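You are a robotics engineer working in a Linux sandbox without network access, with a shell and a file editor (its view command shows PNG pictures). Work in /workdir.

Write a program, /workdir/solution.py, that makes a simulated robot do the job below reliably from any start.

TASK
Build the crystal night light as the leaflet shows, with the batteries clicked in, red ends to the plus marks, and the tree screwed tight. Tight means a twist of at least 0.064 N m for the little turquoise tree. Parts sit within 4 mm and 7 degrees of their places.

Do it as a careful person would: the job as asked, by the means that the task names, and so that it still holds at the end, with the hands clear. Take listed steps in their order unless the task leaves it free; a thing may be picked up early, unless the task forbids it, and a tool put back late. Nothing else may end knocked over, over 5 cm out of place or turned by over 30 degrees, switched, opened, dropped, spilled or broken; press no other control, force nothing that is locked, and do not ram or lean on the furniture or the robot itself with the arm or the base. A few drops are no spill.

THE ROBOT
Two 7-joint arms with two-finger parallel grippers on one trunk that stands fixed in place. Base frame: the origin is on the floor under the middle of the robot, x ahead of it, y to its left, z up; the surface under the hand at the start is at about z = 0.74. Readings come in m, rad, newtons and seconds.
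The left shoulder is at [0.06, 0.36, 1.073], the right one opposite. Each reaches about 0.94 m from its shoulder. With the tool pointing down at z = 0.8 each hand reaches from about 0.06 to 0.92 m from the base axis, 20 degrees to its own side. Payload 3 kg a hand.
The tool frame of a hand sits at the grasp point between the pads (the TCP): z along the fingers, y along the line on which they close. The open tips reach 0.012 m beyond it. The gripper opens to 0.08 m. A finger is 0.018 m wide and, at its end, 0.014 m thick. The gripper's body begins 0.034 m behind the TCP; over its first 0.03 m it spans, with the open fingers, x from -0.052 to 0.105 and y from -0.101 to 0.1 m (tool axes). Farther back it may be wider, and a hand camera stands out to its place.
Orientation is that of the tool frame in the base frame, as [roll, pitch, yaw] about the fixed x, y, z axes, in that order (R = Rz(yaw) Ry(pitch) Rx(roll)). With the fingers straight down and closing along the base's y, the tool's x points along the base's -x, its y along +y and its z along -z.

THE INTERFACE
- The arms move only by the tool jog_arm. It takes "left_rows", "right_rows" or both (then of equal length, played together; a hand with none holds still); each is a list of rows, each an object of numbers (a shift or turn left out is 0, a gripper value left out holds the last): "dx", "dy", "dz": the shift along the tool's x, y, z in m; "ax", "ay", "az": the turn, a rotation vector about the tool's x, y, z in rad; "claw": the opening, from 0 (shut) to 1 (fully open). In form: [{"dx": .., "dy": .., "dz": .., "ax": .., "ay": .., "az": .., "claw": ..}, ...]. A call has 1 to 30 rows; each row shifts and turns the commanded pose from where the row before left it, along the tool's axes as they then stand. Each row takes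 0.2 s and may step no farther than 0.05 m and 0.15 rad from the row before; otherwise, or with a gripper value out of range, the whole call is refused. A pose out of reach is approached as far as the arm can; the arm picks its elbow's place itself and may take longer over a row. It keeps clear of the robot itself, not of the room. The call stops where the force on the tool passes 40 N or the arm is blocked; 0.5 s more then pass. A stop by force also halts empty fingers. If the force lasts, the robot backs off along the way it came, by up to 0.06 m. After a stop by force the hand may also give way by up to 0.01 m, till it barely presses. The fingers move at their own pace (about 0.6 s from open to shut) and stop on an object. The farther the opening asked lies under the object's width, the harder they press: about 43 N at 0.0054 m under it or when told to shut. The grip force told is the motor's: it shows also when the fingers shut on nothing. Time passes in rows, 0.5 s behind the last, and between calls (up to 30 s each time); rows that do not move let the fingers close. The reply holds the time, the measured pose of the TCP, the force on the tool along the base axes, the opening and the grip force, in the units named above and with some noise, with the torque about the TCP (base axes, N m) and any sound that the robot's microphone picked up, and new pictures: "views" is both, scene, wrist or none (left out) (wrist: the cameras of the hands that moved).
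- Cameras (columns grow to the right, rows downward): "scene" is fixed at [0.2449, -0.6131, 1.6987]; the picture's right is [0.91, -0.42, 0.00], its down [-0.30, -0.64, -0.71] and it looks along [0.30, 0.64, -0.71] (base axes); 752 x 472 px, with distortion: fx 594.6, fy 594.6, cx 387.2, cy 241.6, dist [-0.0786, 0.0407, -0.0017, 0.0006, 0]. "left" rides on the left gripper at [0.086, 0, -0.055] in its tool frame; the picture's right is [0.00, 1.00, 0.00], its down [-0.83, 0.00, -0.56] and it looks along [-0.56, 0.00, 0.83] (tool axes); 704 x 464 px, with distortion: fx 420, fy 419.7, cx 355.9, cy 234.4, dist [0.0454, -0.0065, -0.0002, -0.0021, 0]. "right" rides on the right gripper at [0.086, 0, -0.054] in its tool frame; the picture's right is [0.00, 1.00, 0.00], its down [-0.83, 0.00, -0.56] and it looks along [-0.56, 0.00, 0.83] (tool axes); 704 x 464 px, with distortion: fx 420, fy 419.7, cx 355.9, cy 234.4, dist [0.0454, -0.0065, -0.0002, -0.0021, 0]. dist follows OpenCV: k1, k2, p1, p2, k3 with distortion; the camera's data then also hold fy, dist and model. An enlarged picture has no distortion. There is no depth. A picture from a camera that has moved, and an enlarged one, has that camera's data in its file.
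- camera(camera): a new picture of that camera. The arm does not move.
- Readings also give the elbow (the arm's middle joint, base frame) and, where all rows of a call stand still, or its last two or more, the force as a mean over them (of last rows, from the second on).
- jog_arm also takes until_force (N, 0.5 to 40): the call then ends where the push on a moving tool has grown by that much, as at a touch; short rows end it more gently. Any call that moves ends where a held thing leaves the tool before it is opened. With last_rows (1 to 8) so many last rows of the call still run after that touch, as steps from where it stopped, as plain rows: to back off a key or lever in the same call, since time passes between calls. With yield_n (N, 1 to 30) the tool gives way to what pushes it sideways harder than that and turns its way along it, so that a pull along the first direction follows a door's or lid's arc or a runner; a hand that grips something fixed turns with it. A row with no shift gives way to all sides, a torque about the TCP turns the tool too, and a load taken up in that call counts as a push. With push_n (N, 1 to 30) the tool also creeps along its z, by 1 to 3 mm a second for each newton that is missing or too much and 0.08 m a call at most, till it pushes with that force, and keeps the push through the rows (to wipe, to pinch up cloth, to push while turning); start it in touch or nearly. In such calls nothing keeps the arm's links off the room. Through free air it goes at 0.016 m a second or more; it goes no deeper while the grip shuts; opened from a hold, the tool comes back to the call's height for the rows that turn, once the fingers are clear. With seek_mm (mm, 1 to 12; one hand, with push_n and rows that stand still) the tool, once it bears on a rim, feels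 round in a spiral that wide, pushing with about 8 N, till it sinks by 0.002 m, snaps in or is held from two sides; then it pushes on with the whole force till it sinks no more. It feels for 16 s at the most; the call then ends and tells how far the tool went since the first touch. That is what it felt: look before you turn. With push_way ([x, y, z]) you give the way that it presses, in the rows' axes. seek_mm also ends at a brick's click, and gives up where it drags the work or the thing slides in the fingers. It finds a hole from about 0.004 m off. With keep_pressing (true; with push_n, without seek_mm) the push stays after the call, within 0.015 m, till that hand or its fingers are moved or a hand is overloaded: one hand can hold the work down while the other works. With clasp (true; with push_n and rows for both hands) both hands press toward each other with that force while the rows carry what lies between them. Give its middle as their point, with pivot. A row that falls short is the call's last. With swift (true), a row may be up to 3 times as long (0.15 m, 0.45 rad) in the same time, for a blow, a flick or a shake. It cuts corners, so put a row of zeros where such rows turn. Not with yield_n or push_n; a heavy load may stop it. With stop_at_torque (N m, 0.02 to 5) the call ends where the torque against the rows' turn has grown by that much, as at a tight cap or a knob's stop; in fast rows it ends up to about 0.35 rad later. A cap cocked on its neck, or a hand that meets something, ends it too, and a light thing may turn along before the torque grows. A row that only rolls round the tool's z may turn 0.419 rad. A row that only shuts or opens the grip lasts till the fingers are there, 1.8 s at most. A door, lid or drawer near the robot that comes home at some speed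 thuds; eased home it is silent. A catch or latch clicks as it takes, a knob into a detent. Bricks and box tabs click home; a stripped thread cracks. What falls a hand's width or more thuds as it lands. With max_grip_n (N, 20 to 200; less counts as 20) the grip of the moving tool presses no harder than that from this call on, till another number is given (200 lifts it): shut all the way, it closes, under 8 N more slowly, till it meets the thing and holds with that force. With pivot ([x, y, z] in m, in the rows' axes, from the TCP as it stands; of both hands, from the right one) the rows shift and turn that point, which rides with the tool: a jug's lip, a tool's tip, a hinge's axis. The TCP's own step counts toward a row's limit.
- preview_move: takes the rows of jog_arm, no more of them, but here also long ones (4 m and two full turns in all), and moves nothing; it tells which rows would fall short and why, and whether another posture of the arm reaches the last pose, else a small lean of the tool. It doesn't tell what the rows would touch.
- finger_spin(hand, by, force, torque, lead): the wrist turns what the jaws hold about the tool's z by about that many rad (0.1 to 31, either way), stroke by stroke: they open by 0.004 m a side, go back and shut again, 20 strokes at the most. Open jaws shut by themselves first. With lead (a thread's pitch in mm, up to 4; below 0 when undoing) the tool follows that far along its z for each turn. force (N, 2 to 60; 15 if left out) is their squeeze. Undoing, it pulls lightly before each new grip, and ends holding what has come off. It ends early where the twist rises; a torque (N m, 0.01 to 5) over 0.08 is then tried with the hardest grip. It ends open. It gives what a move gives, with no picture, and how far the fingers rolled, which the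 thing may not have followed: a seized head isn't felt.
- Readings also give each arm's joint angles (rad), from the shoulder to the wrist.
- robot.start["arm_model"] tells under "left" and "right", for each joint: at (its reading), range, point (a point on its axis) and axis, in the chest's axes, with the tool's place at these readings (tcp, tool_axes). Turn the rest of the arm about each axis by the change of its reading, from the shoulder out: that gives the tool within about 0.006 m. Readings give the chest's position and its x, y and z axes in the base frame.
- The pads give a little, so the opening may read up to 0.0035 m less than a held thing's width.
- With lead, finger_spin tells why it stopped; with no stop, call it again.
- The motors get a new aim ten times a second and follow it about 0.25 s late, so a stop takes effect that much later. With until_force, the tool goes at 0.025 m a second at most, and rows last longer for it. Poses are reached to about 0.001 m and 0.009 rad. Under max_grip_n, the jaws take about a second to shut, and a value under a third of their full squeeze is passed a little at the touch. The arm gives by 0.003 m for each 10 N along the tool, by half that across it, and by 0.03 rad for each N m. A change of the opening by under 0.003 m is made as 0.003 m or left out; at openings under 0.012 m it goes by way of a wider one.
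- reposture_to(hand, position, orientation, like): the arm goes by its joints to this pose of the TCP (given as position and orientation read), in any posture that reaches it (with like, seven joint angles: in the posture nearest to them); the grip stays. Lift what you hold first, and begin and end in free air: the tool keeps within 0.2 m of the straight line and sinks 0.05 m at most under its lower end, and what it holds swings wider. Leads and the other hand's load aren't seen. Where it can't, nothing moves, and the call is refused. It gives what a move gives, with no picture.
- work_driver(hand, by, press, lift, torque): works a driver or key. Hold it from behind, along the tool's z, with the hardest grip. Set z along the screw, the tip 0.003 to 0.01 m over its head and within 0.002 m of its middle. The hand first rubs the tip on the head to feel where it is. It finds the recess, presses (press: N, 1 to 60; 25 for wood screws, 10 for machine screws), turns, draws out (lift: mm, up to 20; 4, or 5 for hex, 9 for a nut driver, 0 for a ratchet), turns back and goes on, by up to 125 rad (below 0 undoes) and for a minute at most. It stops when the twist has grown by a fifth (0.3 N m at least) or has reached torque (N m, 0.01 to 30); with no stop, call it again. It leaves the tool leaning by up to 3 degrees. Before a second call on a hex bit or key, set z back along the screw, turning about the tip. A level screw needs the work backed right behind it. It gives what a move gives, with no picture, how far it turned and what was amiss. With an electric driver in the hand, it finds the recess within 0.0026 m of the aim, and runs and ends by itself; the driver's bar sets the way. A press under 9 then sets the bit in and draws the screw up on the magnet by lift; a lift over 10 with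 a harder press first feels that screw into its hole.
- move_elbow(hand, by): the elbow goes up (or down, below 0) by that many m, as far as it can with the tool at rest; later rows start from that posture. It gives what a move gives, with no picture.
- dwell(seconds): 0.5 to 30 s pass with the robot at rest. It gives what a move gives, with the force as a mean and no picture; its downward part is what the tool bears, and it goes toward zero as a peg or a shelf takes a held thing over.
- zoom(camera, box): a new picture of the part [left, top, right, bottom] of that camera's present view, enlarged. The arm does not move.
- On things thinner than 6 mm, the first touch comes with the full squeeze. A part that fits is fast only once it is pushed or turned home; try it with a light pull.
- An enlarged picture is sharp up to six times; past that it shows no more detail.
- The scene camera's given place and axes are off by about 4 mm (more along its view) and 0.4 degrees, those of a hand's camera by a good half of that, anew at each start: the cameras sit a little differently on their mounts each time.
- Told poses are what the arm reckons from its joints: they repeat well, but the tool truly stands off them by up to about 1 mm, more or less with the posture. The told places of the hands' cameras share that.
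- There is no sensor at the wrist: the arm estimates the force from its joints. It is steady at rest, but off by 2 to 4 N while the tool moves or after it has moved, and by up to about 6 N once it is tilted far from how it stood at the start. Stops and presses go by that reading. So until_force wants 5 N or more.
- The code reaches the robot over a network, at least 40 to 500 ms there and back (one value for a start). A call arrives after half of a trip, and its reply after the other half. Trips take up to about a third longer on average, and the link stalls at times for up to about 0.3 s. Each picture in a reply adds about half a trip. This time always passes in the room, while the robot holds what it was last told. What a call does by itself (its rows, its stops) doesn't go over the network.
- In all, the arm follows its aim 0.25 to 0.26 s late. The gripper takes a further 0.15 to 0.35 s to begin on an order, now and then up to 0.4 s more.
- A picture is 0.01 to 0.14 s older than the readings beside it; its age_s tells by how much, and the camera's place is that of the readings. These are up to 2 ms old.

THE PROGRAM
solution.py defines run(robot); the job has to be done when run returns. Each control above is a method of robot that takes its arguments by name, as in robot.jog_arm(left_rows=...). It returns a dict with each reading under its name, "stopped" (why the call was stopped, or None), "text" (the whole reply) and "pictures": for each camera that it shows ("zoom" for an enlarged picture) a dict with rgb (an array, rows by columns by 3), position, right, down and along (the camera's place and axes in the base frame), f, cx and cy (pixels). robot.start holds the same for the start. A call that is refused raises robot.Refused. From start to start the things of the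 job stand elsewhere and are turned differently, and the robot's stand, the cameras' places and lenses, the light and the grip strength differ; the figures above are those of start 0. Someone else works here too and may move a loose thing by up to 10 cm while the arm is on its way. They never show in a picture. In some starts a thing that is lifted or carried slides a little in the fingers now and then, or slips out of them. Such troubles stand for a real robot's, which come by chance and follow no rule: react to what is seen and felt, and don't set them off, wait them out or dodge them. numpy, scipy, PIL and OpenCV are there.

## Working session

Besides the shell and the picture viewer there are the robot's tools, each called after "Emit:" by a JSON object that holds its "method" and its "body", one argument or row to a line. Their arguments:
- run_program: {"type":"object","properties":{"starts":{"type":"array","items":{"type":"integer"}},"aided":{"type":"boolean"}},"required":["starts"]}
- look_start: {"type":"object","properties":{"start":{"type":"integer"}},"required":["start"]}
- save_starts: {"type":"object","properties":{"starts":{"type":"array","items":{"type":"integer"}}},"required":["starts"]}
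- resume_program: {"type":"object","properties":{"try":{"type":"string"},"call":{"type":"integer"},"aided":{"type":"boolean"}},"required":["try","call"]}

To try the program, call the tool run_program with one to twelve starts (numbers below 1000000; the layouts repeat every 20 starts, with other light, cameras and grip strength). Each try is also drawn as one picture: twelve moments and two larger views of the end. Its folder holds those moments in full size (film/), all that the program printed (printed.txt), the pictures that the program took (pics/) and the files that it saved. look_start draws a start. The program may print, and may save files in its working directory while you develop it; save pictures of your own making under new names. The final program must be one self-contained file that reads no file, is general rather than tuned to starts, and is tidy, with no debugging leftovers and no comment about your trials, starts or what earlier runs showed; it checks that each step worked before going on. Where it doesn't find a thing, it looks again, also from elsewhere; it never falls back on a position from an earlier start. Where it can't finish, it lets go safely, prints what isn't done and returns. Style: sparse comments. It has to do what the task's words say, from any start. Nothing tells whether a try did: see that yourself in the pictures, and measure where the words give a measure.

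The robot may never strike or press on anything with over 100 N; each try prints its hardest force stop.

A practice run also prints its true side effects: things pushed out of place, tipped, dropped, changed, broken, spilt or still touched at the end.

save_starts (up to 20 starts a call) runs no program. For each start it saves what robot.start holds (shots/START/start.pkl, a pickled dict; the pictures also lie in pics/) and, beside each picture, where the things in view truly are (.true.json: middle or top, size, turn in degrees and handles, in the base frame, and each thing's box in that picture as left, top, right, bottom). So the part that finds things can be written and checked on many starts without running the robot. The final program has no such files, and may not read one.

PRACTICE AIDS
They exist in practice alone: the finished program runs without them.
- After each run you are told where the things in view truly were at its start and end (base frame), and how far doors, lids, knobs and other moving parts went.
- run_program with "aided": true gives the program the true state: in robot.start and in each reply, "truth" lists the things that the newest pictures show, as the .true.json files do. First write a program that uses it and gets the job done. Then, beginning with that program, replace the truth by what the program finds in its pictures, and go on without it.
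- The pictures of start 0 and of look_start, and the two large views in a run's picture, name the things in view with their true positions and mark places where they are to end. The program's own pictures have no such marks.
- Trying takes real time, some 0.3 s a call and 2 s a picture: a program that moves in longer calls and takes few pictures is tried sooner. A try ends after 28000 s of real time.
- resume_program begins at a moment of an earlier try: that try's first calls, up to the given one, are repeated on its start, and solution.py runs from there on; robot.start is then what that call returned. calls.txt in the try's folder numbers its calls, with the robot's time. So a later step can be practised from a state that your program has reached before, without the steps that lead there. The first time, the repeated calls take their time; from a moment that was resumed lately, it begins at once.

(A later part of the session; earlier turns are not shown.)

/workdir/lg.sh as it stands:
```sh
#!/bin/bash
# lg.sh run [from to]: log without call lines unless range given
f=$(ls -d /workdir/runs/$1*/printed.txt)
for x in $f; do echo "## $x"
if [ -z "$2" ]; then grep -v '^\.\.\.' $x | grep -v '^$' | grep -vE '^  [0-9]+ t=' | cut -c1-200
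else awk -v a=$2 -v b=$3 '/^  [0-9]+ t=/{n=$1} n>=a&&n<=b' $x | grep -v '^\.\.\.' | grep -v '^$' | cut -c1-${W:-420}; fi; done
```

```bash
cd /workdir; ./lg.sh 013 0 999 | grep -v 'views=both' | cut -c1-330
```

```text
## /workdir/runs/013_start12/printed.txt
[('weighted lamp ', [0.504, 0.21, 0.764], -14.0, 0, [0.74, 0.788]), ('lamp cover', [0.505, 0.21, 0.794], -104.0, 0, [0.758, 0.829]), ('little turquoi', [0.505, 0.21, 0.858], 91.0, 0, [0.823, 0.892])]
  309 t=560 fin 0 by=4.0 force=20.0 torqu=0.09 lead=1.0 p=[503.2 210.3 880.2] F=[-0.4 -0.8  0.9] w=75.0 g=0   fingers rolled: 3.997 strokes: 3
{'stopped': None, 'time_s': 560.2, 'fingers rolled': 3.997, 'strokes': 3} [0.08, 0.18, 0.05] -2.351
[('weighted lamp ', [0.504, 0.21, 0.764], -14.0, 0, [0.74, 0.788]), ('lamp cover', [0.504, 0.21, 0.793], -105.0, 0, [0.758, 0.829]), ('little turquoi', [0.504, 0.21, 0.857], -138.0, 0, [0.822, 0.891])]
  311 t=580 fin 0 by=4.0 force=20.0 torqu=0.09 lead=1.0 p=[503.6 212.  881. ] F=[ 0.5 -0.8  0.4] w=64.2 g=0   fingers rolled: 3.997 strokes: 2
{'stopped': None, 'time_s': 580.5, 'fingers rolled': 3.997, 'strokes': 2} [0.12, 0.3, -0.11] -3.173
[('weighted lamp ', [0.504, 0.21, 0.764], -14.0, 0, [0.74, 0.788]), ('lamp cover', [0.504, 0.21, 0.793], -104.0, 0, [0.758, 0.829]), ('little turquoi', [0.504, 0.21, 0.856], -6.0, 0, [0.822, 0.891])]
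  313 t=610 fin 0 by=4.0 force=20.0 torqu=0.09 lead=1.0 p=[502.8 211.7 882. ] F=[ 0.8 -0.6  2.7] w=75.0 g=0   fingers rolled: 3.997 strokes: 3
{'stopped': None, 'time_s': 609.9, 'fingers rolled': 3.997, 'strokes': 3} [0.13, 0.14, 0.03] -0.887
[('weighted lamp ', [0.504, 0.21, 0.764], -14.0, 0, [0.74, 0.788]), ('lamp cover', [0.504, 0.21, 0.793], -104.0, 0, [0.758, 0.829]), ('little turquoi', [0.504, 0.21, 0.856], 126.0, 0, [0.821, 0.89])]
  315 t=631 fin 0 by=4.0 force=20.0 torqu=0.09 lead=1.0 p=[502.3 211.7 882.3] F=[-0.1 -0.9  2. ] w=75.0 g=0   fingers rolled: 3.997 strokes: 3
{'stopped': None, 'time_s': 630.9, 'fingers rolled': 3.997, 'strokes': 3} [0.21, -0.2, 0.14] -1.737
[('weighted lamp ', [0.504, 0.21, 0.764], -14.0, 0, [0.74, 0.788]), ('lamp cover', [0.504, 0.21, 0.793], -104.0, 0, [0.758, 0.829]), ('little turquoi', [0.504, 0.21, 0.855], -103.0, 0, [0.821, 0.89])]
  317 t=659 fin 0 by=4.0 force=20.0 torqu=0.09 lead=1.0 p=[503.  211.1 882.7] F=[ 0.5 -1.1  0.4] w=75.0 g=0  the twist at the wrist rose to the torque asked for fingers rolled: 2.426 strokes: 4
{'stopped': 'the twist at the wrist rose to the torque asked for', 'time_s': 659.2, 'fingers rolled': 2.426, 'strokes': 4} [0.24, 0.23, -0.08] -0.356
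[('weighted lamp ', [0.504, 0.21, 0.764], -14.0, 0, [0.74, 0.788]), ('lamp cover', [0.504, 0.21, 0.793], -103.0, 0, [0.758, 0.829]), ('little turquoi', [0.504, 0.21, 0.855], 97.0, 0, [0.82, 0.889])]
  319 t=673 fin 0 by=4.0 force=20.0 torqu=0.09 lead=1.0 p=[503.  211.5 882.6] F=[ 0.6 -1.2  2.2] w=75.0 g=0  the twist at the wrist rose to the torque asked for fingers rolled: 0.035 strokes: 2
{'stopped': 'the twist at the wrist rose to the torque asked for', 'time_s': 673.0, 'fingers rolled': 0.035, 'strokes': 2} [0.15, 0.03, -0.02] -0.452
[('weighted lamp ', [0.504, 0.21, 0.764], -15.0, 0, [0.74, 0.788]), ('lamp cover', [0.504, 0.21, 0.793], -104.0, 0, [0.758, 0.829]), ('little turquoi', [0.504, 0.21, 0.855], 92.0, 0, [0.82, 0.889])]
  321 t=687 fin 0 by=12.0 force=20.0 torqu=0.09 lead=1.0 p=[502.8 211.6 882.6] F=[ 0.  -0.9  1.9] w=75.0 g=0  the twist at the wrist rose to the torque asked for fingers rolled: 0.035 strokes: 2
{'stopped': 'the twist at the wrist rose to the torque asked for', 'time_s': 687.2, 'fingers rolled': 0.035, 'strokes': 2} [0.14, 0.28, -0.07] -0.552
[('weighted lamp ', [0.504, 0.21, 0.764], -20.0, 0, [0.74, 0.788]), ('lamp cover', [0.504, 0.21, 0.793], -110.0, 0, [0.758, 0.829]), ('little turquoi', [0.504, 0.21, 0.855], 86.0, 0, [0.82, 0.889])]
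  323 t=701 fin 0 by=12.0 force=20.0 torqu=0.09 lead=1.0 p=[502.6 211.5 882.5] F=[-1.1 -2.   1.1] w=75.0 g=0  the twist at the wrist rose to the torque asked for fingers rolled: 0.035 strokes: 2
{'stopped': 'the twist at the wrist rose to the torque asked for', 'time_s': 701.4, 'fingers rolled': 0.035, 'strokes': 2} [0.19, -0.02, -0.04] -0.635
[('weighted lamp ', [0.503, 0.21, 0.764], -25.0, 0, [0.74, 0.788]), ('lamp cover', [0.503, 0.21, 0.793], -114.0, 0, [0.758, 0.829]), ('little turquoi', [0.503, 0.21, 0.855], 81.0, 0, [0.82, 0.889])]
  325 t=716 fin 0 by=12.0 force=20.0 torqu=0.09 lead=1.0 p=[502.5 211.7 882.5] F=[-0.6 -0.9  2. ] w=75.0 g=0  the twist at the wrist rose to the torque asked for fingers rolled: 0.035 strokes: 2
{'stopped': 'the twist at the wrist rose to the torque asked for', 'time_s': 716.1, 'fingers rolled': 0.035, 'strokes': 2} [0.25, 0.17, -0.06] -0.73
[('weighted lamp ', [0.503, 0.211, 0.764], -30.0, 0, [0.74, 0.788]), ('lamp cover', [0.503, 0.21, 0.793], -119.0, 0, [0.758, 0.829]), ('little turquoi', [0.503, 0.21, 0.855], 76.0, 0, [0.82, 0.889])]
```

```bash
cd /workdir && wc -l src/*.py && cat src/a_geom.py
```

```text
  128 src/a_geom.py
  221 src/b_vision.py
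  168 src/c_parts.py
  177 src/d_arm.py
  207 src/e_scene.py
  154 src/f_plan.py
  358 src/g_build.py
   75 src/w_debug.py
 1488 total
"""Builds the crystal night light with the left arm and its hand camera."""
from collections import namedtuple
from dataclasses import dataclass, replace
from itertools import product

import cv2
import numpy as np
from scipy.ndimage import gaussian_filter1d
from scipy.optimize import least_squares
from scipy.spatial.transform import Rotation

MM = 0.001
DEG = np.pi / 180
X, Y, Z = np.eye(3)


class Trouble(Exception):
    """A step did not work."""


# ---------------------------------------------------------------- geometry

def pose(position=(0, 0, 0), axes=None):
    T = np.eye(4)
    T[:3, 3] = position
    if axes is not None:
        T[:3, :3] = axes
    return T


def shift(x=0.0, y=0.0, z=0.0):
    return pose((x, y, z))


def turn(axis, angle):
    return pose(axes=Rotation.from_rotvec(np.asarray(axis) * angle).as_matrix())


def nudge(step):
    return pose(step[:3], Rotation.from_rotvec(step[3:]).as_matrix())


def rigid(T):
    return nudge(step_of(T))


def step_of(T):
    return np.r_[T[:3, 3], Rotation.from_matrix(T[:3, :3]).as_rotvec()]


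def inv(T):
    return pose(-T[:3, :3].T @ T[:3, 3], T[:3, :3].T)


def carry(T, points):
    return np.asarray(points) @ T[:3, :3].T + T[:3, 3]


def unit(v):
    return v / np.linalg.norm(v, axis=-1, keepdims=True)


def flat(position, yaw=0.0):
    return pose(position) @ turn(Z, yaw)


def yaw_of(T):
    return np.arctan2(T[1, 0] - T[0, 1], T[0, 0] + T[1, 1])


def lean_of(T):
    return np.arccos(np.clip(T[2, 2], -1, 1))


def along(position, axis):
    """A pose whose z is the axis and whose y is level."""
    z = unit(np.asarray(axis, float))
    y = unit(np.cross(Z, z)) if abs(z[2]) < 0.9999 else Y
    return pose(position, np.column_stack([np.cross(y, z), y, z]))


def apart(A, B):
    return np.linalg.norm(A[:3, 3] - B[:3, 3])


def angle_between(A, B):
    return np.linalg.norm(step_of(inv(A) @ B)[3:])


def ring(radius, z, x=0.0, y=0.0, n=32):
    a = np.arange(n) * 2 * np.pi / n
    return np.column_stack([x + radius * np.cos(a), y + radius * np.sin(a), np.full(n, z)]) * MM


def rod(radius, z0, z1, x=0.0, y=0.0, n=32):
    return np.vstack([ring(radius, z0, x, y, n), ring(radius, z1, x, y, n)])


def grid(xs, ys, zs):
    return np.stack(np.meshgrid(xs, ys, zs, indexing='ij'), -1).reshape(-1, 3) * MM


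def slab(half_x, half_y, z0, z1, x=0.0, y=0.0):
    return grid((x - half_x, x + half_x), (y - half_y, y + half_y), (z0, z1))


def skin(solid, spacing):
    """Points on the faces of a cuboid."""
    low, high = solid.min(0), solid.max(0)
    points = grid(*[np.linspace(a, b, int(np.ceil((b - a) / spacing)) + 1) / MM for a, b in zip(low, high)])
    return points[(np.isclose(points, low) | np.isclose(points, high)).any(1)]


class Box:
    def __init__(self, solid, T, grow=0.0):
        self.corners = carry(T, solid)
        self.centre, self.axes = self.corners.mean(0), T[:3, :3]
        self.half = np.ptp(solid, axis=0) / 2 + grow

    def gap(self, points):
        d = np.abs((points - self.centre) @ self.axes) - self.half
        return np.linalg.norm(np.maximum(d, 0), axis=-1) + np.minimum(d.max(-1), 0)

    def hides(self, points, eye):
        start, way = (eye - self.centre) @ self.axes, (points - eye) @ self.axes + 1e-12
        a, b = (-self.half - start) / way, (self.half - start) / way
        enter, leave = np.minimum(a, b).max(-1), np.maximum(a, b).min(-1)
        return (enter < leave) & (leave > 0) & (enter < 1)
```

```bash
cd /workdir && cat src/b_vision.py src/c_parts.py
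```

```text
# ---------------------------------------------------------------- pictures

# Colour mixes that rise where a picture passes into a shape of that colour.
TONES = {
    'light': (0.33, 0.34, 0.33), 'dark': (-0.33, -0.34, -0.33), 'white': (0, 0, 1),
    'blue': (-1, 0, 1), 'red': (1, -0.7, -0.3), 'green': (-0.8, 1, -0.2),
    'pink': (0.8, -1.6, 0.8), 'brass': (0.4, 0.6, -1), 'wood': (1, 0, -1),
    'copper': (1, -0.8, -0.2), 'gold': (1, 0, 0),
}

# Colours by each channel's share of the mean, and that mean against the table's.
COLOURS = {
    'blue': lambda r, g, b, v: (b > 1.3) & (r < 0.85) & (b > g + 0.35) & (v > 0.25),
    'red': lambda r, g, b, v: (r > 1.45) & (g < 0.8) & (v > 0.25),
    'green': lambda r, g, b, v: (g > 1.3) & (b < g - 0.45),
    'teal': lambda r, g, b, v: (r < 0.8) & (g > 1.08) & (np.abs(b - g) < 0.33),
    'pink': lambda r, g, b, v: (r > 1.08) & (g < 0.93) & (b > g + 0.02) & (v > 0.5),
    'brass': lambda r, g, b, v: (b < 0.58) & (g > 1.02) & (r > 1.25),
    'copper': lambda r, g, b, v: (r > 1.14) & (g < 0.99) & (b < g - 0.04) & (v > 0.5),
    'walnut': lambda r, g, b, v: (r > 1.13) & (g < 1) & (b < g) & (v < 0.7),
    'wood': lambda r, g, b, v: (r > 1.2) & (g > 0.96) & (g < 1.04) & (b < 0.8) & (v > 0.6),
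    'pale': lambda r, g, b, v: (r > 1.1) & (g > 1.03) & (b > 0.6) & (b < 0.85) & (v > 0.95),
    'white': lambda r, g, b, v: (np.abs(r - b) < 0.2) & (v > 1.25),
    'grey': lambda r, g, b, v: (np.abs(r - b) < 0.16) & (np.abs(g - 1) < 0.05) & (v > 0.5) & (v < 1.4),
    'black': lambda r, g, b, v: (np.abs(r - b) < 0.3) & (v < 0.55),
}

# A convex shape (or, with loop, an outline in order). Solid ones hide what lies behind them.
Shape = namedtuple('Shape', 'points tone solid loop', defaults=(False, False))
Edges = namedtuple('Edges', 'points normals targets found roughness')


def pick_pixels(image, pixels):
    h, w = image.shape[:2]
    return image[np.int32(np.clip(pixels[..., 1] + 0.5, 0, h - 1)), np.int32(np.clip(pixels[..., 0] + 0.5, 0, w - 1))]


class View:
    """A picture, free of distortion, with its camera's place and the boxes that ride in front of it."""

    def __init__(self, picture, tool, mount, blockers):
        self.tool = tool
        self.T = tool @ mount
        self.f = picture['f']
        self.centre = np.array([picture['cx'], picture['cy']]) - 0.5
        rgb = np.asarray(picture['rgb'], np.float32)
        if picture.get('dist') is not None:
            K = np.array([[self.f, 0, self.centre[0]], [0, self.f, self.centre[1]], [0, 0, 1]])
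            lens = K.copy()
            lens[1, 1] = picture.get('fy', self.f)
            maps = cv2.initUndistortRectifyMap(lens, np.asarray(picture['dist'], float), None, K,
                                               rgb.shape[1::-1], cv2.CV_32FC1)
            rgb = cv2.remap(rgb, *maps, cv2.INTER_CUBIC, borderMode=cv2.BORDER_REPLICATE)
        self.rgb = cv2.GaussianBlur(rgb, (0, 0), 0.8)
        self.blockers = blockers
        self.layers = {}
        covered = np.zeros(rgb.shape[:2], np.uint8)
        for box in blockers:
            self.paint(covered, box.corners)
        self.clear = covered == 0

    def balance(self, grey):
        """Scales the channels so that this colour becomes an even 115."""
        self.rgb *= np.float32(115 / grey)
        self.layers.clear()

    def colour(self, name):
        if 'shares' not in self.layers:
            mean = self.rgb.mean(2) + 1
            self.layers['shares'] = [*np.moveaxis((self.rgb + 1) / mean[..., None], 2, 0), mean / 115]
        if ('colour', name) not in self.layers:
            self.layers['colour', name] = COLOURS[name](*self.layers['shares'])
        return self.layers['colour', name]

    def tone(self, name, distance):
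        if name == 'teal':
            size = 2 * int(4 * MM * self.f / distance) + 1
            round_brush = cv2.getStructuringElement(cv2.MORPH_ELLIPSE, (size, size))
            crown = cv2.morphologyEx(np.uint8(self.colour(name)), cv2.MORPH_CLOSE, round_brush)
            return cv2.blur(np.float32(crown) * 15 * size, (size // 2 | 1,) * 2)
        if name not in self.layers:
            self.layers[name] = self.rgb @ np.float32(TONES[name])
        return self.layers[name]

    def depth(self, points):
        return (points - self.T[:3, 3]) @ self.T[:3, 2]

    def project(self, points):
        c = (points - self.T[:3, 3]) @ self.T[:3, :3]
        return self.f * c[..., :2] / np.maximum(c[..., 2:], 0.01) + self.centre

    def on_plane(self, pixels, z):
        d = (pixels - self.centre) / self.f
        rays = np.column_stack([d, np.ones(len(d))]) @ self.T[:3, :3].T
        return self.T[:3, 3] + rays * (z - self.T[2, 3]) / np.minimum(rays[:, 2:], -0.02)

    def paint(self, mask, points):
        hull = cv2.convexHull(np.int32(self.project(points) + 0.5))
        cv2.fillConvexPoly(mask, hull, 1)
        cv2.polylines(mask, [hull], True, 1, 4)

    def frames(self, pixels):
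        return ((pixels > 4) & (pixels < np.array(self.rgb.shape[1::-1]) - 5)).all(-1)

    def sees(self, points, others=()):
        seen = self.frames(self.project(points))
        for box in (*self.blockers, *others):
            seen[seen] = ~box.hides(points[seen], self.T[:3, 3])
        return seen


def outline(view, shape, T):
    """Points along a shape's outline in a view, in the part's frame, and their normals in the picture."""
    pixels = view.project(carry(T, shape.points))
    a = np.arange(len(pixels)) if shape.loop else cv2.convexHull(np.float32(pixels), returnPoints=False).ravel()
    b = np.roll(a, -1)
    sides = pixels[b] - pixels[a]
    lengths = np.linalg.norm(sides, axis=1) + 1e-9
    ends = np.cumsum(lengths)
    n = int(np.clip(ends[-1] / 4, 12, 240))
    s = (np.arange(n) + 0.5) * ends[-1] / n
    k = np.searchsorted(ends, s)
    t = (1 - (ends[k] - s) / lengths[k])[:, None]
    sense = np.sign(np.sum(pixels[a, 0] * sides[:, 1] - pixels[a, 1] * sides[:, 0])) or 1
    return shape.points[a[k]] * (1 - t) + shape.points[b[k]] * t, sense * sides[k, ::-1] * (1, -1) / lengths[k, None]


def visible_outline(view, model, T, others):
    """The model's outline where nothing hides it: points, normals and tones."""
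    ranks = [(not s.solid, np.linalg.norm(carry(T, s.points.mean(0)) - view.T[:3, 3])) for s in model]
    covered = np.zeros(view.rgb.shape[:2], np.uint8)
    pieces = [(np.zeros((0, 3)), np.zeros((0, 2)), np.zeros(0, str))]
    for i in sorted(range(len(model)), key=ranks.__getitem__):
        shape = model[i]
        corners = carry(T, shape.points)
        if view.depth(corners).min() < 0.02:
            continue
        if shape.tone:
            points, normals = outline(view, shape, T)
            free = pick_pixels(covered, view.project(carry(T, points))) == 0
            pieces.append((points[free], normals[free], np.full(free.sum(), shape.tone)))
        if shape.solid:
            view.paint(covered, corners)
    points, normals, tones = map(np.concatenate, zip(*pieces))
    seen = view.sees(carry(T, points), others)
    return points[seen], normals[seen], tones[seen]


def find_edges(view, model, T, reach, others):
    """Looks, across the model's visible outline, for the colour steps that belong there."""
    points, normals, tones = visible_outline(view, model, T, others)
    pixels = view.project(carry(T, points))
    targets, found = np.sum(pixels * normals, 1), np.zeros(len(points), bool)
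    roughness = np.where(tones == 'teal', 3, 1)
    for tone in set(tones):
        own = tones == tone
        distance = np.median(view.depth(carry(T, points[own])))
        span = int(np.clip((reach + (roughness[own][0] - 1) * MM) * view.f / distance, 2, 60))
        offsets = np.arange(-span - 4, span + 5, dtype=np.float32)
        lines = np.float32(pixels[own, None] + offsets[:, None] * normals[own, None])
        profile = cv2.remap(view.tone(tone, distance), lines[..., 0], lines[..., 1], cv2.INTER_LINEAR,
                            borderMode=cv2.BORDER_REPLICATE)
        fall = -gaussian_filter1d(profile, 1.0, order=1)
        k = np.argmax(fall[:, 4:-4] * (1 - 0.5 * (offsets[4:-4] / span) ** 2), 1) + 4
        before, peak, after = (fall[np.arange(len(k)), k + d] for d in (-1, 0, 1))
        fine = np.clip(0.5 * (after - before) / np.maximum(2 * peak - before - after, 1e-6), -1, 1)
        found[own] = (peak > max(2.0, 0.2 * np.percentile(peak, 75))) & (np.abs(fine) < 1)
        targets[own] += offsets[k] + fine
    return Edges(points, normals, targets, found, roughness)


def misfit(view, edges, T):
    """How far each found edge lies from the model's, in m across the view."""
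    world = carry(T, edges.points)
    pixels = np.sum(view.project(world) * edges.normals, 1) - edges.targets
    return pixels * view.depth(world) / view.f / edges.roughness


def agreement(views, model, T, tolerance, others=()):
    """The share of the visible outline that is found where it should be."""
    good = []
    for view in views:
        edges = find_edges(view, model, T, 2 * tolerance, others)
        good.append(edges.found & (np.abs(misfit(view, edges, T)) < tolerance))
    good = np.concatenate(good)
    return good.sum() / (len(good) + 5)


def settle(errors, amount, reach):
    """A robust step toward small errors. The amounts are in units of how far each is likely to be off."""
    e = errors(amount)
    if len(e) < 6:
        return amount
    unity = np.eye(len(amount))
    J = np.column_stack([(errors(amount + d) - e) / 1e-3 for d in unity * 1e-3])
    change = np.zeros(len(amount))
    for scale in reach * np.array([1, 0.6, 0.4, 0.3, 0.25, 0.25, 0.25]):
        weights = (1 + ((e + J @ change) / scale) ** 2) ** -2 / scale ** 2 * min(25 / len(e), 1)
        change = -np.linalg.solve((J.T * weights) @ J + unity, (J.T * weights) @ e + amount)
    return amount + change


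def fit(views, model, T, frame, play, reaches, others=()):
    """Moves the model onto its edges. play: how far it is likely off, along and about the frame's axes."""
    def placed(a):
        return frame @ nudge(a * play) @ inv(frame) @ T

    def errors(a):
        return np.concatenate([misfit(view, edges, placed(a))[edges.found] for view, edges in sets])

    amount = np.zeros(6)
    for reach in reaches:
        sets = [(view, find_edges(view, model, placed(amount), reach * MM, others)) for view in views]
        amount = settle(errors, amount, reach * MM)
    return rigid(placed(amount))


def leeway(level, height, tilt, yaw):
    return np.array([level * MM, level * MM, height * MM, tilt * DEG, tilt * DEG, yaw * DEG])


# ---------------------------------------------------------------- the kit (sizes in mm)

# A place for the fingers: the middle, the lines they may close on, the width there, how far below
# the middle the tips reach, and the cost of choosing it.
Hold = namedtuple('Hold', 'middle lines width reach cost')


@dataclass(eq=False)
class Kind:
    name: str
    shapes: list                    # its outlines in pictures
    solids: list                    # cuboids to keep clear of
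    spots: list                     # (colour, points) that tell it apart; the search starts from the first
    pitch: float                    # spacing of that search
    count: int = 1
    rests: tuple = (np.eye(4),)     # how it can lie on a level top
    heights: tuple = (0,)           # how high over the table that top can be
    yaws: tuple = (0, 90)           # the turns that look different
    twins: tuple = (0,)             # turns about its own z that look nearly alike
    holds: tuple = ()
    squeeze: float = 40
    is_round: bool = False

    def __post_init__(self):
        corners = np.vstack(self.solids)
        self.middle = (corners.min(0) + corners.max(0)) / 2
        self.skin = np.vstack([skin(solid, 10 * MM) for solid in self.solids])

    def lookalikes(self, T):
        return [T @ turn(Z, twin * DEG) for twin in (self.twins if lean_of(T) < 0.5 else (0,))]


BAYS = (0, -30, 30)
PINS = ((39, 18), (39, -18), (-39, -18))
SOCKETS = tuple(product((-33, 33), repeat=2))
PLINTH, BOARD_SEAT, BATTERY_SEAT, COVER_TOP, BOSS_TOP, SOCKET_DEPTH = 16.7, 41.4, 30.8, 49.5, 61.8, 7
ALL_ROUND = unit(ring(1, 0, n=24)[:12])


def rim(half_x, half_y, z, n=4):
    """Points round a rectangle, beginning at a corner."""
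    t = np.linspace(-1, 1, n + 1)
    points = grid(t * half_x, t * half_y, [z])
    return points[(np.abs(grid(t, t, [0])) > 0.99 * MM).any(1)]


def plus_mark(x, y, z):
    arm = np.array([(5.5, 1.25), (1.25, 1.25), (1.25, 5.5)])
    xy = np.vstack([arm @ np.linalg.matrix_power([[0, 1], [-1, 0]], k) for k in range(4)])
    return np.column_stack([xy + (x, y), np.full(12, z)]) * MM


def make_base():
    shapes = [Shape(slab(65.3, 65.3, 0.7, PLINTH), 'wood'),
              Shape(np.vstack([slab(48.2, 48.2, PLINTH, 19.5), slab(45.5, 45.5, 19.5, 21.7)]), 'blue')]
    solids = [slab(66, 66, 0, PLINTH), slab(48.5, 48.5, 0, 21.6), slab(4, 4, 0, BOARD_SEAT, -39, 18)]
    for y in BAYS:
        shapes += [Shape(plus_mark(37.4, y + 0.9, 21.7), 'red', loop=True),
                   Shape(slab(4.25, 1, 21.7, 21.7, -37.2, y), 'light')]
        for side in (-1, 1):
            shapes += [Shape(slab(1.45, 5.9, 21.7, 34.7, side * 27.6, y), None, True),
                       Shape(slab(1.45, 5.9, 34.7, 34.8, side * 27.6, y), 'light', True)]
            solids += [slab(3, 10.5, 0, 31, side * 17, y), slab(1.5, 6, 0, 34.7, side * 27.6, y)]
    for x, y in PINS:
        shapes += [Shape(rod(3.95, 21.7, BOARD_SEAT, x, y, 16), 'brass', True),
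                   Shape(rod(2, BOARD_SEAT, 48, x, y, 8), None, True)]
        solids += [slab(4, 4, 0, BOARD_SEAT, x, y), slab(2, 2, 0, 48, x, y)]
    shapes.append(Shape(rod(4, 21.7, BOARD_SEAT, -39, 18, 12), None, True))
    spots = [('walnut', rim(59, 59, PLINTH)), ('black', rim(44, 44, 21.7, 2)), ('red', grid([37.4], BAYS, [21.7]))]
    return Kind('base', shapes, solids, spots, 6, twins=(0, 90, 180, 270))


def make_battery():
    shapes = [Shape(rod(7.16, -25.2, 12.5), 'blue', True), Shape(rod(7.16, 12.5, 23.5), 'red', True),
              Shape(rod(2.7, 23.5, 25.2, n=8), None, True)]
    spots = [('blue', grid([0], [0, -4, 4], (-6, -22, -14, 6))), ('red', grid([0], [0, -4, 4], (17, 21)))]
    holds = [Hold((0, 0, z), [Y], 14.3, reach, abs(z) / 8 + (6 - reach) / 2)
             for z in (0, -3, 3, -12, 12, -19, 19) for reach in (6, 4, 1.8)]
    holds += [Hold((0, 0, z), [carry(turn(Z, roll * DEG), Y) for roll in (-10, 10)], 14.3, reach, 4 + abs(z) / 8 - reach / 2)
              for z in (0, -3, 3) for reach in (3, 1.8)]
    holds += [Hold((0, y, 0), [Z], 50.4, reach, 1.5 + abs(y) / 5 + (6 - reach) / 3) for y in (0, -5, 5) for reach in (6, 3)]
    return Kind('battery', shapes, [slab(7, 7, -25.2, 25.2)], spots, 3.5, 3, (along((0, 0, 7.16 * MM), X),),
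                (0, 6, 12, 18, 24, 30), (0, 360), holds=holds, squeeze=60, is_round=True)


def make_board():
    shapes = [Shape(slab(44.8, 39.7, 0, 1.9), 'green'), Shape(slab(12.7, 8.5, 1.9, 11.8), 'dark', True)]
    shapes += [Shape(ring(5.2, 1.9, x, y), 'gold') for x, y in PINS]
    shapes += [Shape(slab(3.45, 3.45, 1.9, 3.2, x, y), 'gold', True) for x, y in SOCKETS]
    spots = [('green', np.vstack([rim(41.5, 36.5, 2, 2), grid((-20, 20), (-36, 36), [2]), grid([-39], [18], [2])])),
             ('black', slab(7, 4, 12, 12)), ('brass', np.vstack([ring(3.8, 2, x, y, 2) for x, y in PINS]))]
    holds = [Hold((0, 0, 7), [Y], 17, 3.8, 0), Hold((0, 0, 7), [X], 25.4, 3.8, 0.2)]
    return Kind('board', shapes, [slab(45, 40, 0, 1.8), slab(12.7, 8.5, 0, 11.8)], spots, 5,
                heights=(0, 16, 35), yaws=(0, 180), twins=(0, 180), holds=holds)


def make_cover():
    shapes = [Shape(slab(53.9, 53.9, 37.6, COVER_TOP), 'white'), Shape(rod(11.9, COVER_TOP, BOSS_TOP), 'brass', True),
              Shape(rod(3, BOSS_TOP, 71, n=8), None, True)]
    shapes += [Shape(ring(8.5, COVER_TOP, x, y), 'dark') for x, y in SOCKETS]
    spots = [('brass', ring(7.5, BOSS_TOP, n=6)), ('white', rim(49, 49, COVER_TOP))]
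    solids = [slab(54, 54, 0, COVER_TOP - 0.2), slab(10, 10, 0, BOSS_TOP - 0.2), slab(2.5, 2.5, 0, 71)]
    return Kind('cover', shapes, solids, spots, 4, heights=(0, PLINTH),
                holds=[Hold((0, 0, 56), ALL_ROUND, 23.8, 5.3, 0)], squeeze=70)


def make_crystal():
    shapes = [Shape(np.vstack([rod(8, 0.3, 27, n=6), ring(0.5, 37.2, n=6)]), 'pink', True)]
    spots = [('pink', np.vstack([grid([0], [0], (17, 33)), rod(5, 3, 25, n=4)]))]
    lines = unit(ring(1, 0, n=12)[:6])
    holds = [Hold((0, 0, 19.5), lines[1::2], 13.9, 7, 0), Hold((0, 0, 19.5), lines[::2], 16, 6, 1.5)]
    lying = shift(z=6.93 * MM) @ turn(X, np.pi / 2)
    return Kind('crystal', shapes, [slab(7.5, 7, 0, 37.5)], spots, 3, 4, (np.eye(4), lying), (0, 17), (0, 360),
                (0, 20, 40), holds)


def make_tree():
    crown = np.vstack([ring(24.5 * np.cos(a), 56.3 + 12 * np.sin(a), n=20) for a in np.linspace(-1.4, 1.4, 7)])
    shapes = [Shape(rod(12.7, 0.4, 11.6), 'brass', True), Shape(crown, 'teal', True),
              Shape(rod(3.5, 12, 46, n=8), None, True)]
    spots = [('teal', np.vstack([ring(0, 56, n=1), ring(17, 56, n=8)])), ('brass', ring(9, 6, n=8))]
    solids = [slab(11.5, 11.5, 0, 12), slab(4, 4, 0, 50), slab(22, 22, 45, 68)]
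    lying = shift(z=12.3 * MM) @ turn(Y, 75.3 * DEG)
    return Kind('tree', shapes, solids, spots, 4, rests=(np.eye(4), lying), yaws=(0, 360),
                holds=[Hold((0, 0, 56.3), ALL_ROUND, 50, 14, 0)], squeeze=50, is_round=True)


def make_case():
    shapes = [Shape(rod(11.6, 150.5, 163.5), 'brass', True)]
    for a in (-56.6, 56.6):
        for z in (0, 141.2):
            shapes += [Shape(slab(55, 1.6, z, z + 3.3, 0, a), 'copper', True),
                       Shape(slab(1.6, 55, z, z + 3.3, a, 0), 'copper', True)]
        shapes += [Shape(slab(1.65, 1.65, 0, 144.5, a, b), 'copper', True) for b in (-56.7, 56.7)]
    spots = [('brass', ring(6, 163.5, n=6)), ('copper', np.vstack([rim(56.6, 56.6, 143), rim(56.6, 56.6, 72, 1)]))]
    return Kind('case', shapes, [slab(58.3, 58.3, 0, 144.5), slab(11, 11, 0, 164)], spots, 2.5, heights=(0, PLINTH),
                holds=[Hold((0, 0, 157), ALL_ROUND, 23.2, 10, 0)], squeeze=70)


def make_wood(name, half_x, half_y, height, yaws):
    solid = slab(half_x, half_y, 0, height)
    spots = [('wood', rim(half_x - 4, half_y - 4, height)), ('grey', rim(half_x + 13, half_y + 13, 0, 2))]
    return Kind(name, [Shape(solid, 'wood')], [solid], spots, 6, yaws=yaws)


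def make_stand():
    shelves = [slab(26, 97, 14, 23, x) for x in (-78, 0, 78)]
    spots = [('pale', np.vstack([rim(21, 92, 23, 2) + (x * MM, 0, 0) for x in (-78, 0, 78)]))]
    return Kind('stand', [Shape(s, 'brass') for s in shelves], [slab(105, 97, 0, 23), slab(4, 97, 0, 64, 147)],
                spots, 7, yaws=(0, 1))


def make_leaflet():
    """A folded card. Its frame leans back with the front, from the middle of the lower edge."""
    leaning = turn(Y, 20 * DEG)
    margin = np.vstack([grid([0], (200, 130, 60, -60, -130, -200), [9]), grid([0], (-202, 202), (50, 100))])
    beside = np.vstack([grid([-10], np.linspace(-200, 200, 6), [0]), grid([-3], (-222, 222), [0])])
    return Kind('leaflet', [Shape(grid([0], (-210, 210), (2, 282)), 'light')], [grid((0, 100), (-211, 211), (-5, 284))],
                [('white', margin), ('grey', carry(inv(leaning), beside))], 12, rests=(leaning,), yaws=(-24, 25))


BASE, BATTERY, BOARD, COVER = make_base(), make_battery(), make_board(), make_cover()
CRYSTAL, TREE, CASE = make_crystal(), make_tree(), make_case()
LEAFLET, STAND = make_leaflet(), make_stand()
BLOCK, REST = make_wood('block', 42, 42, 17, (0, 90)), make_wood('rest', 55, 20, 16, (0, 180))
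SET_COVER = replace(COVER, heights=(PLINTH,))
```

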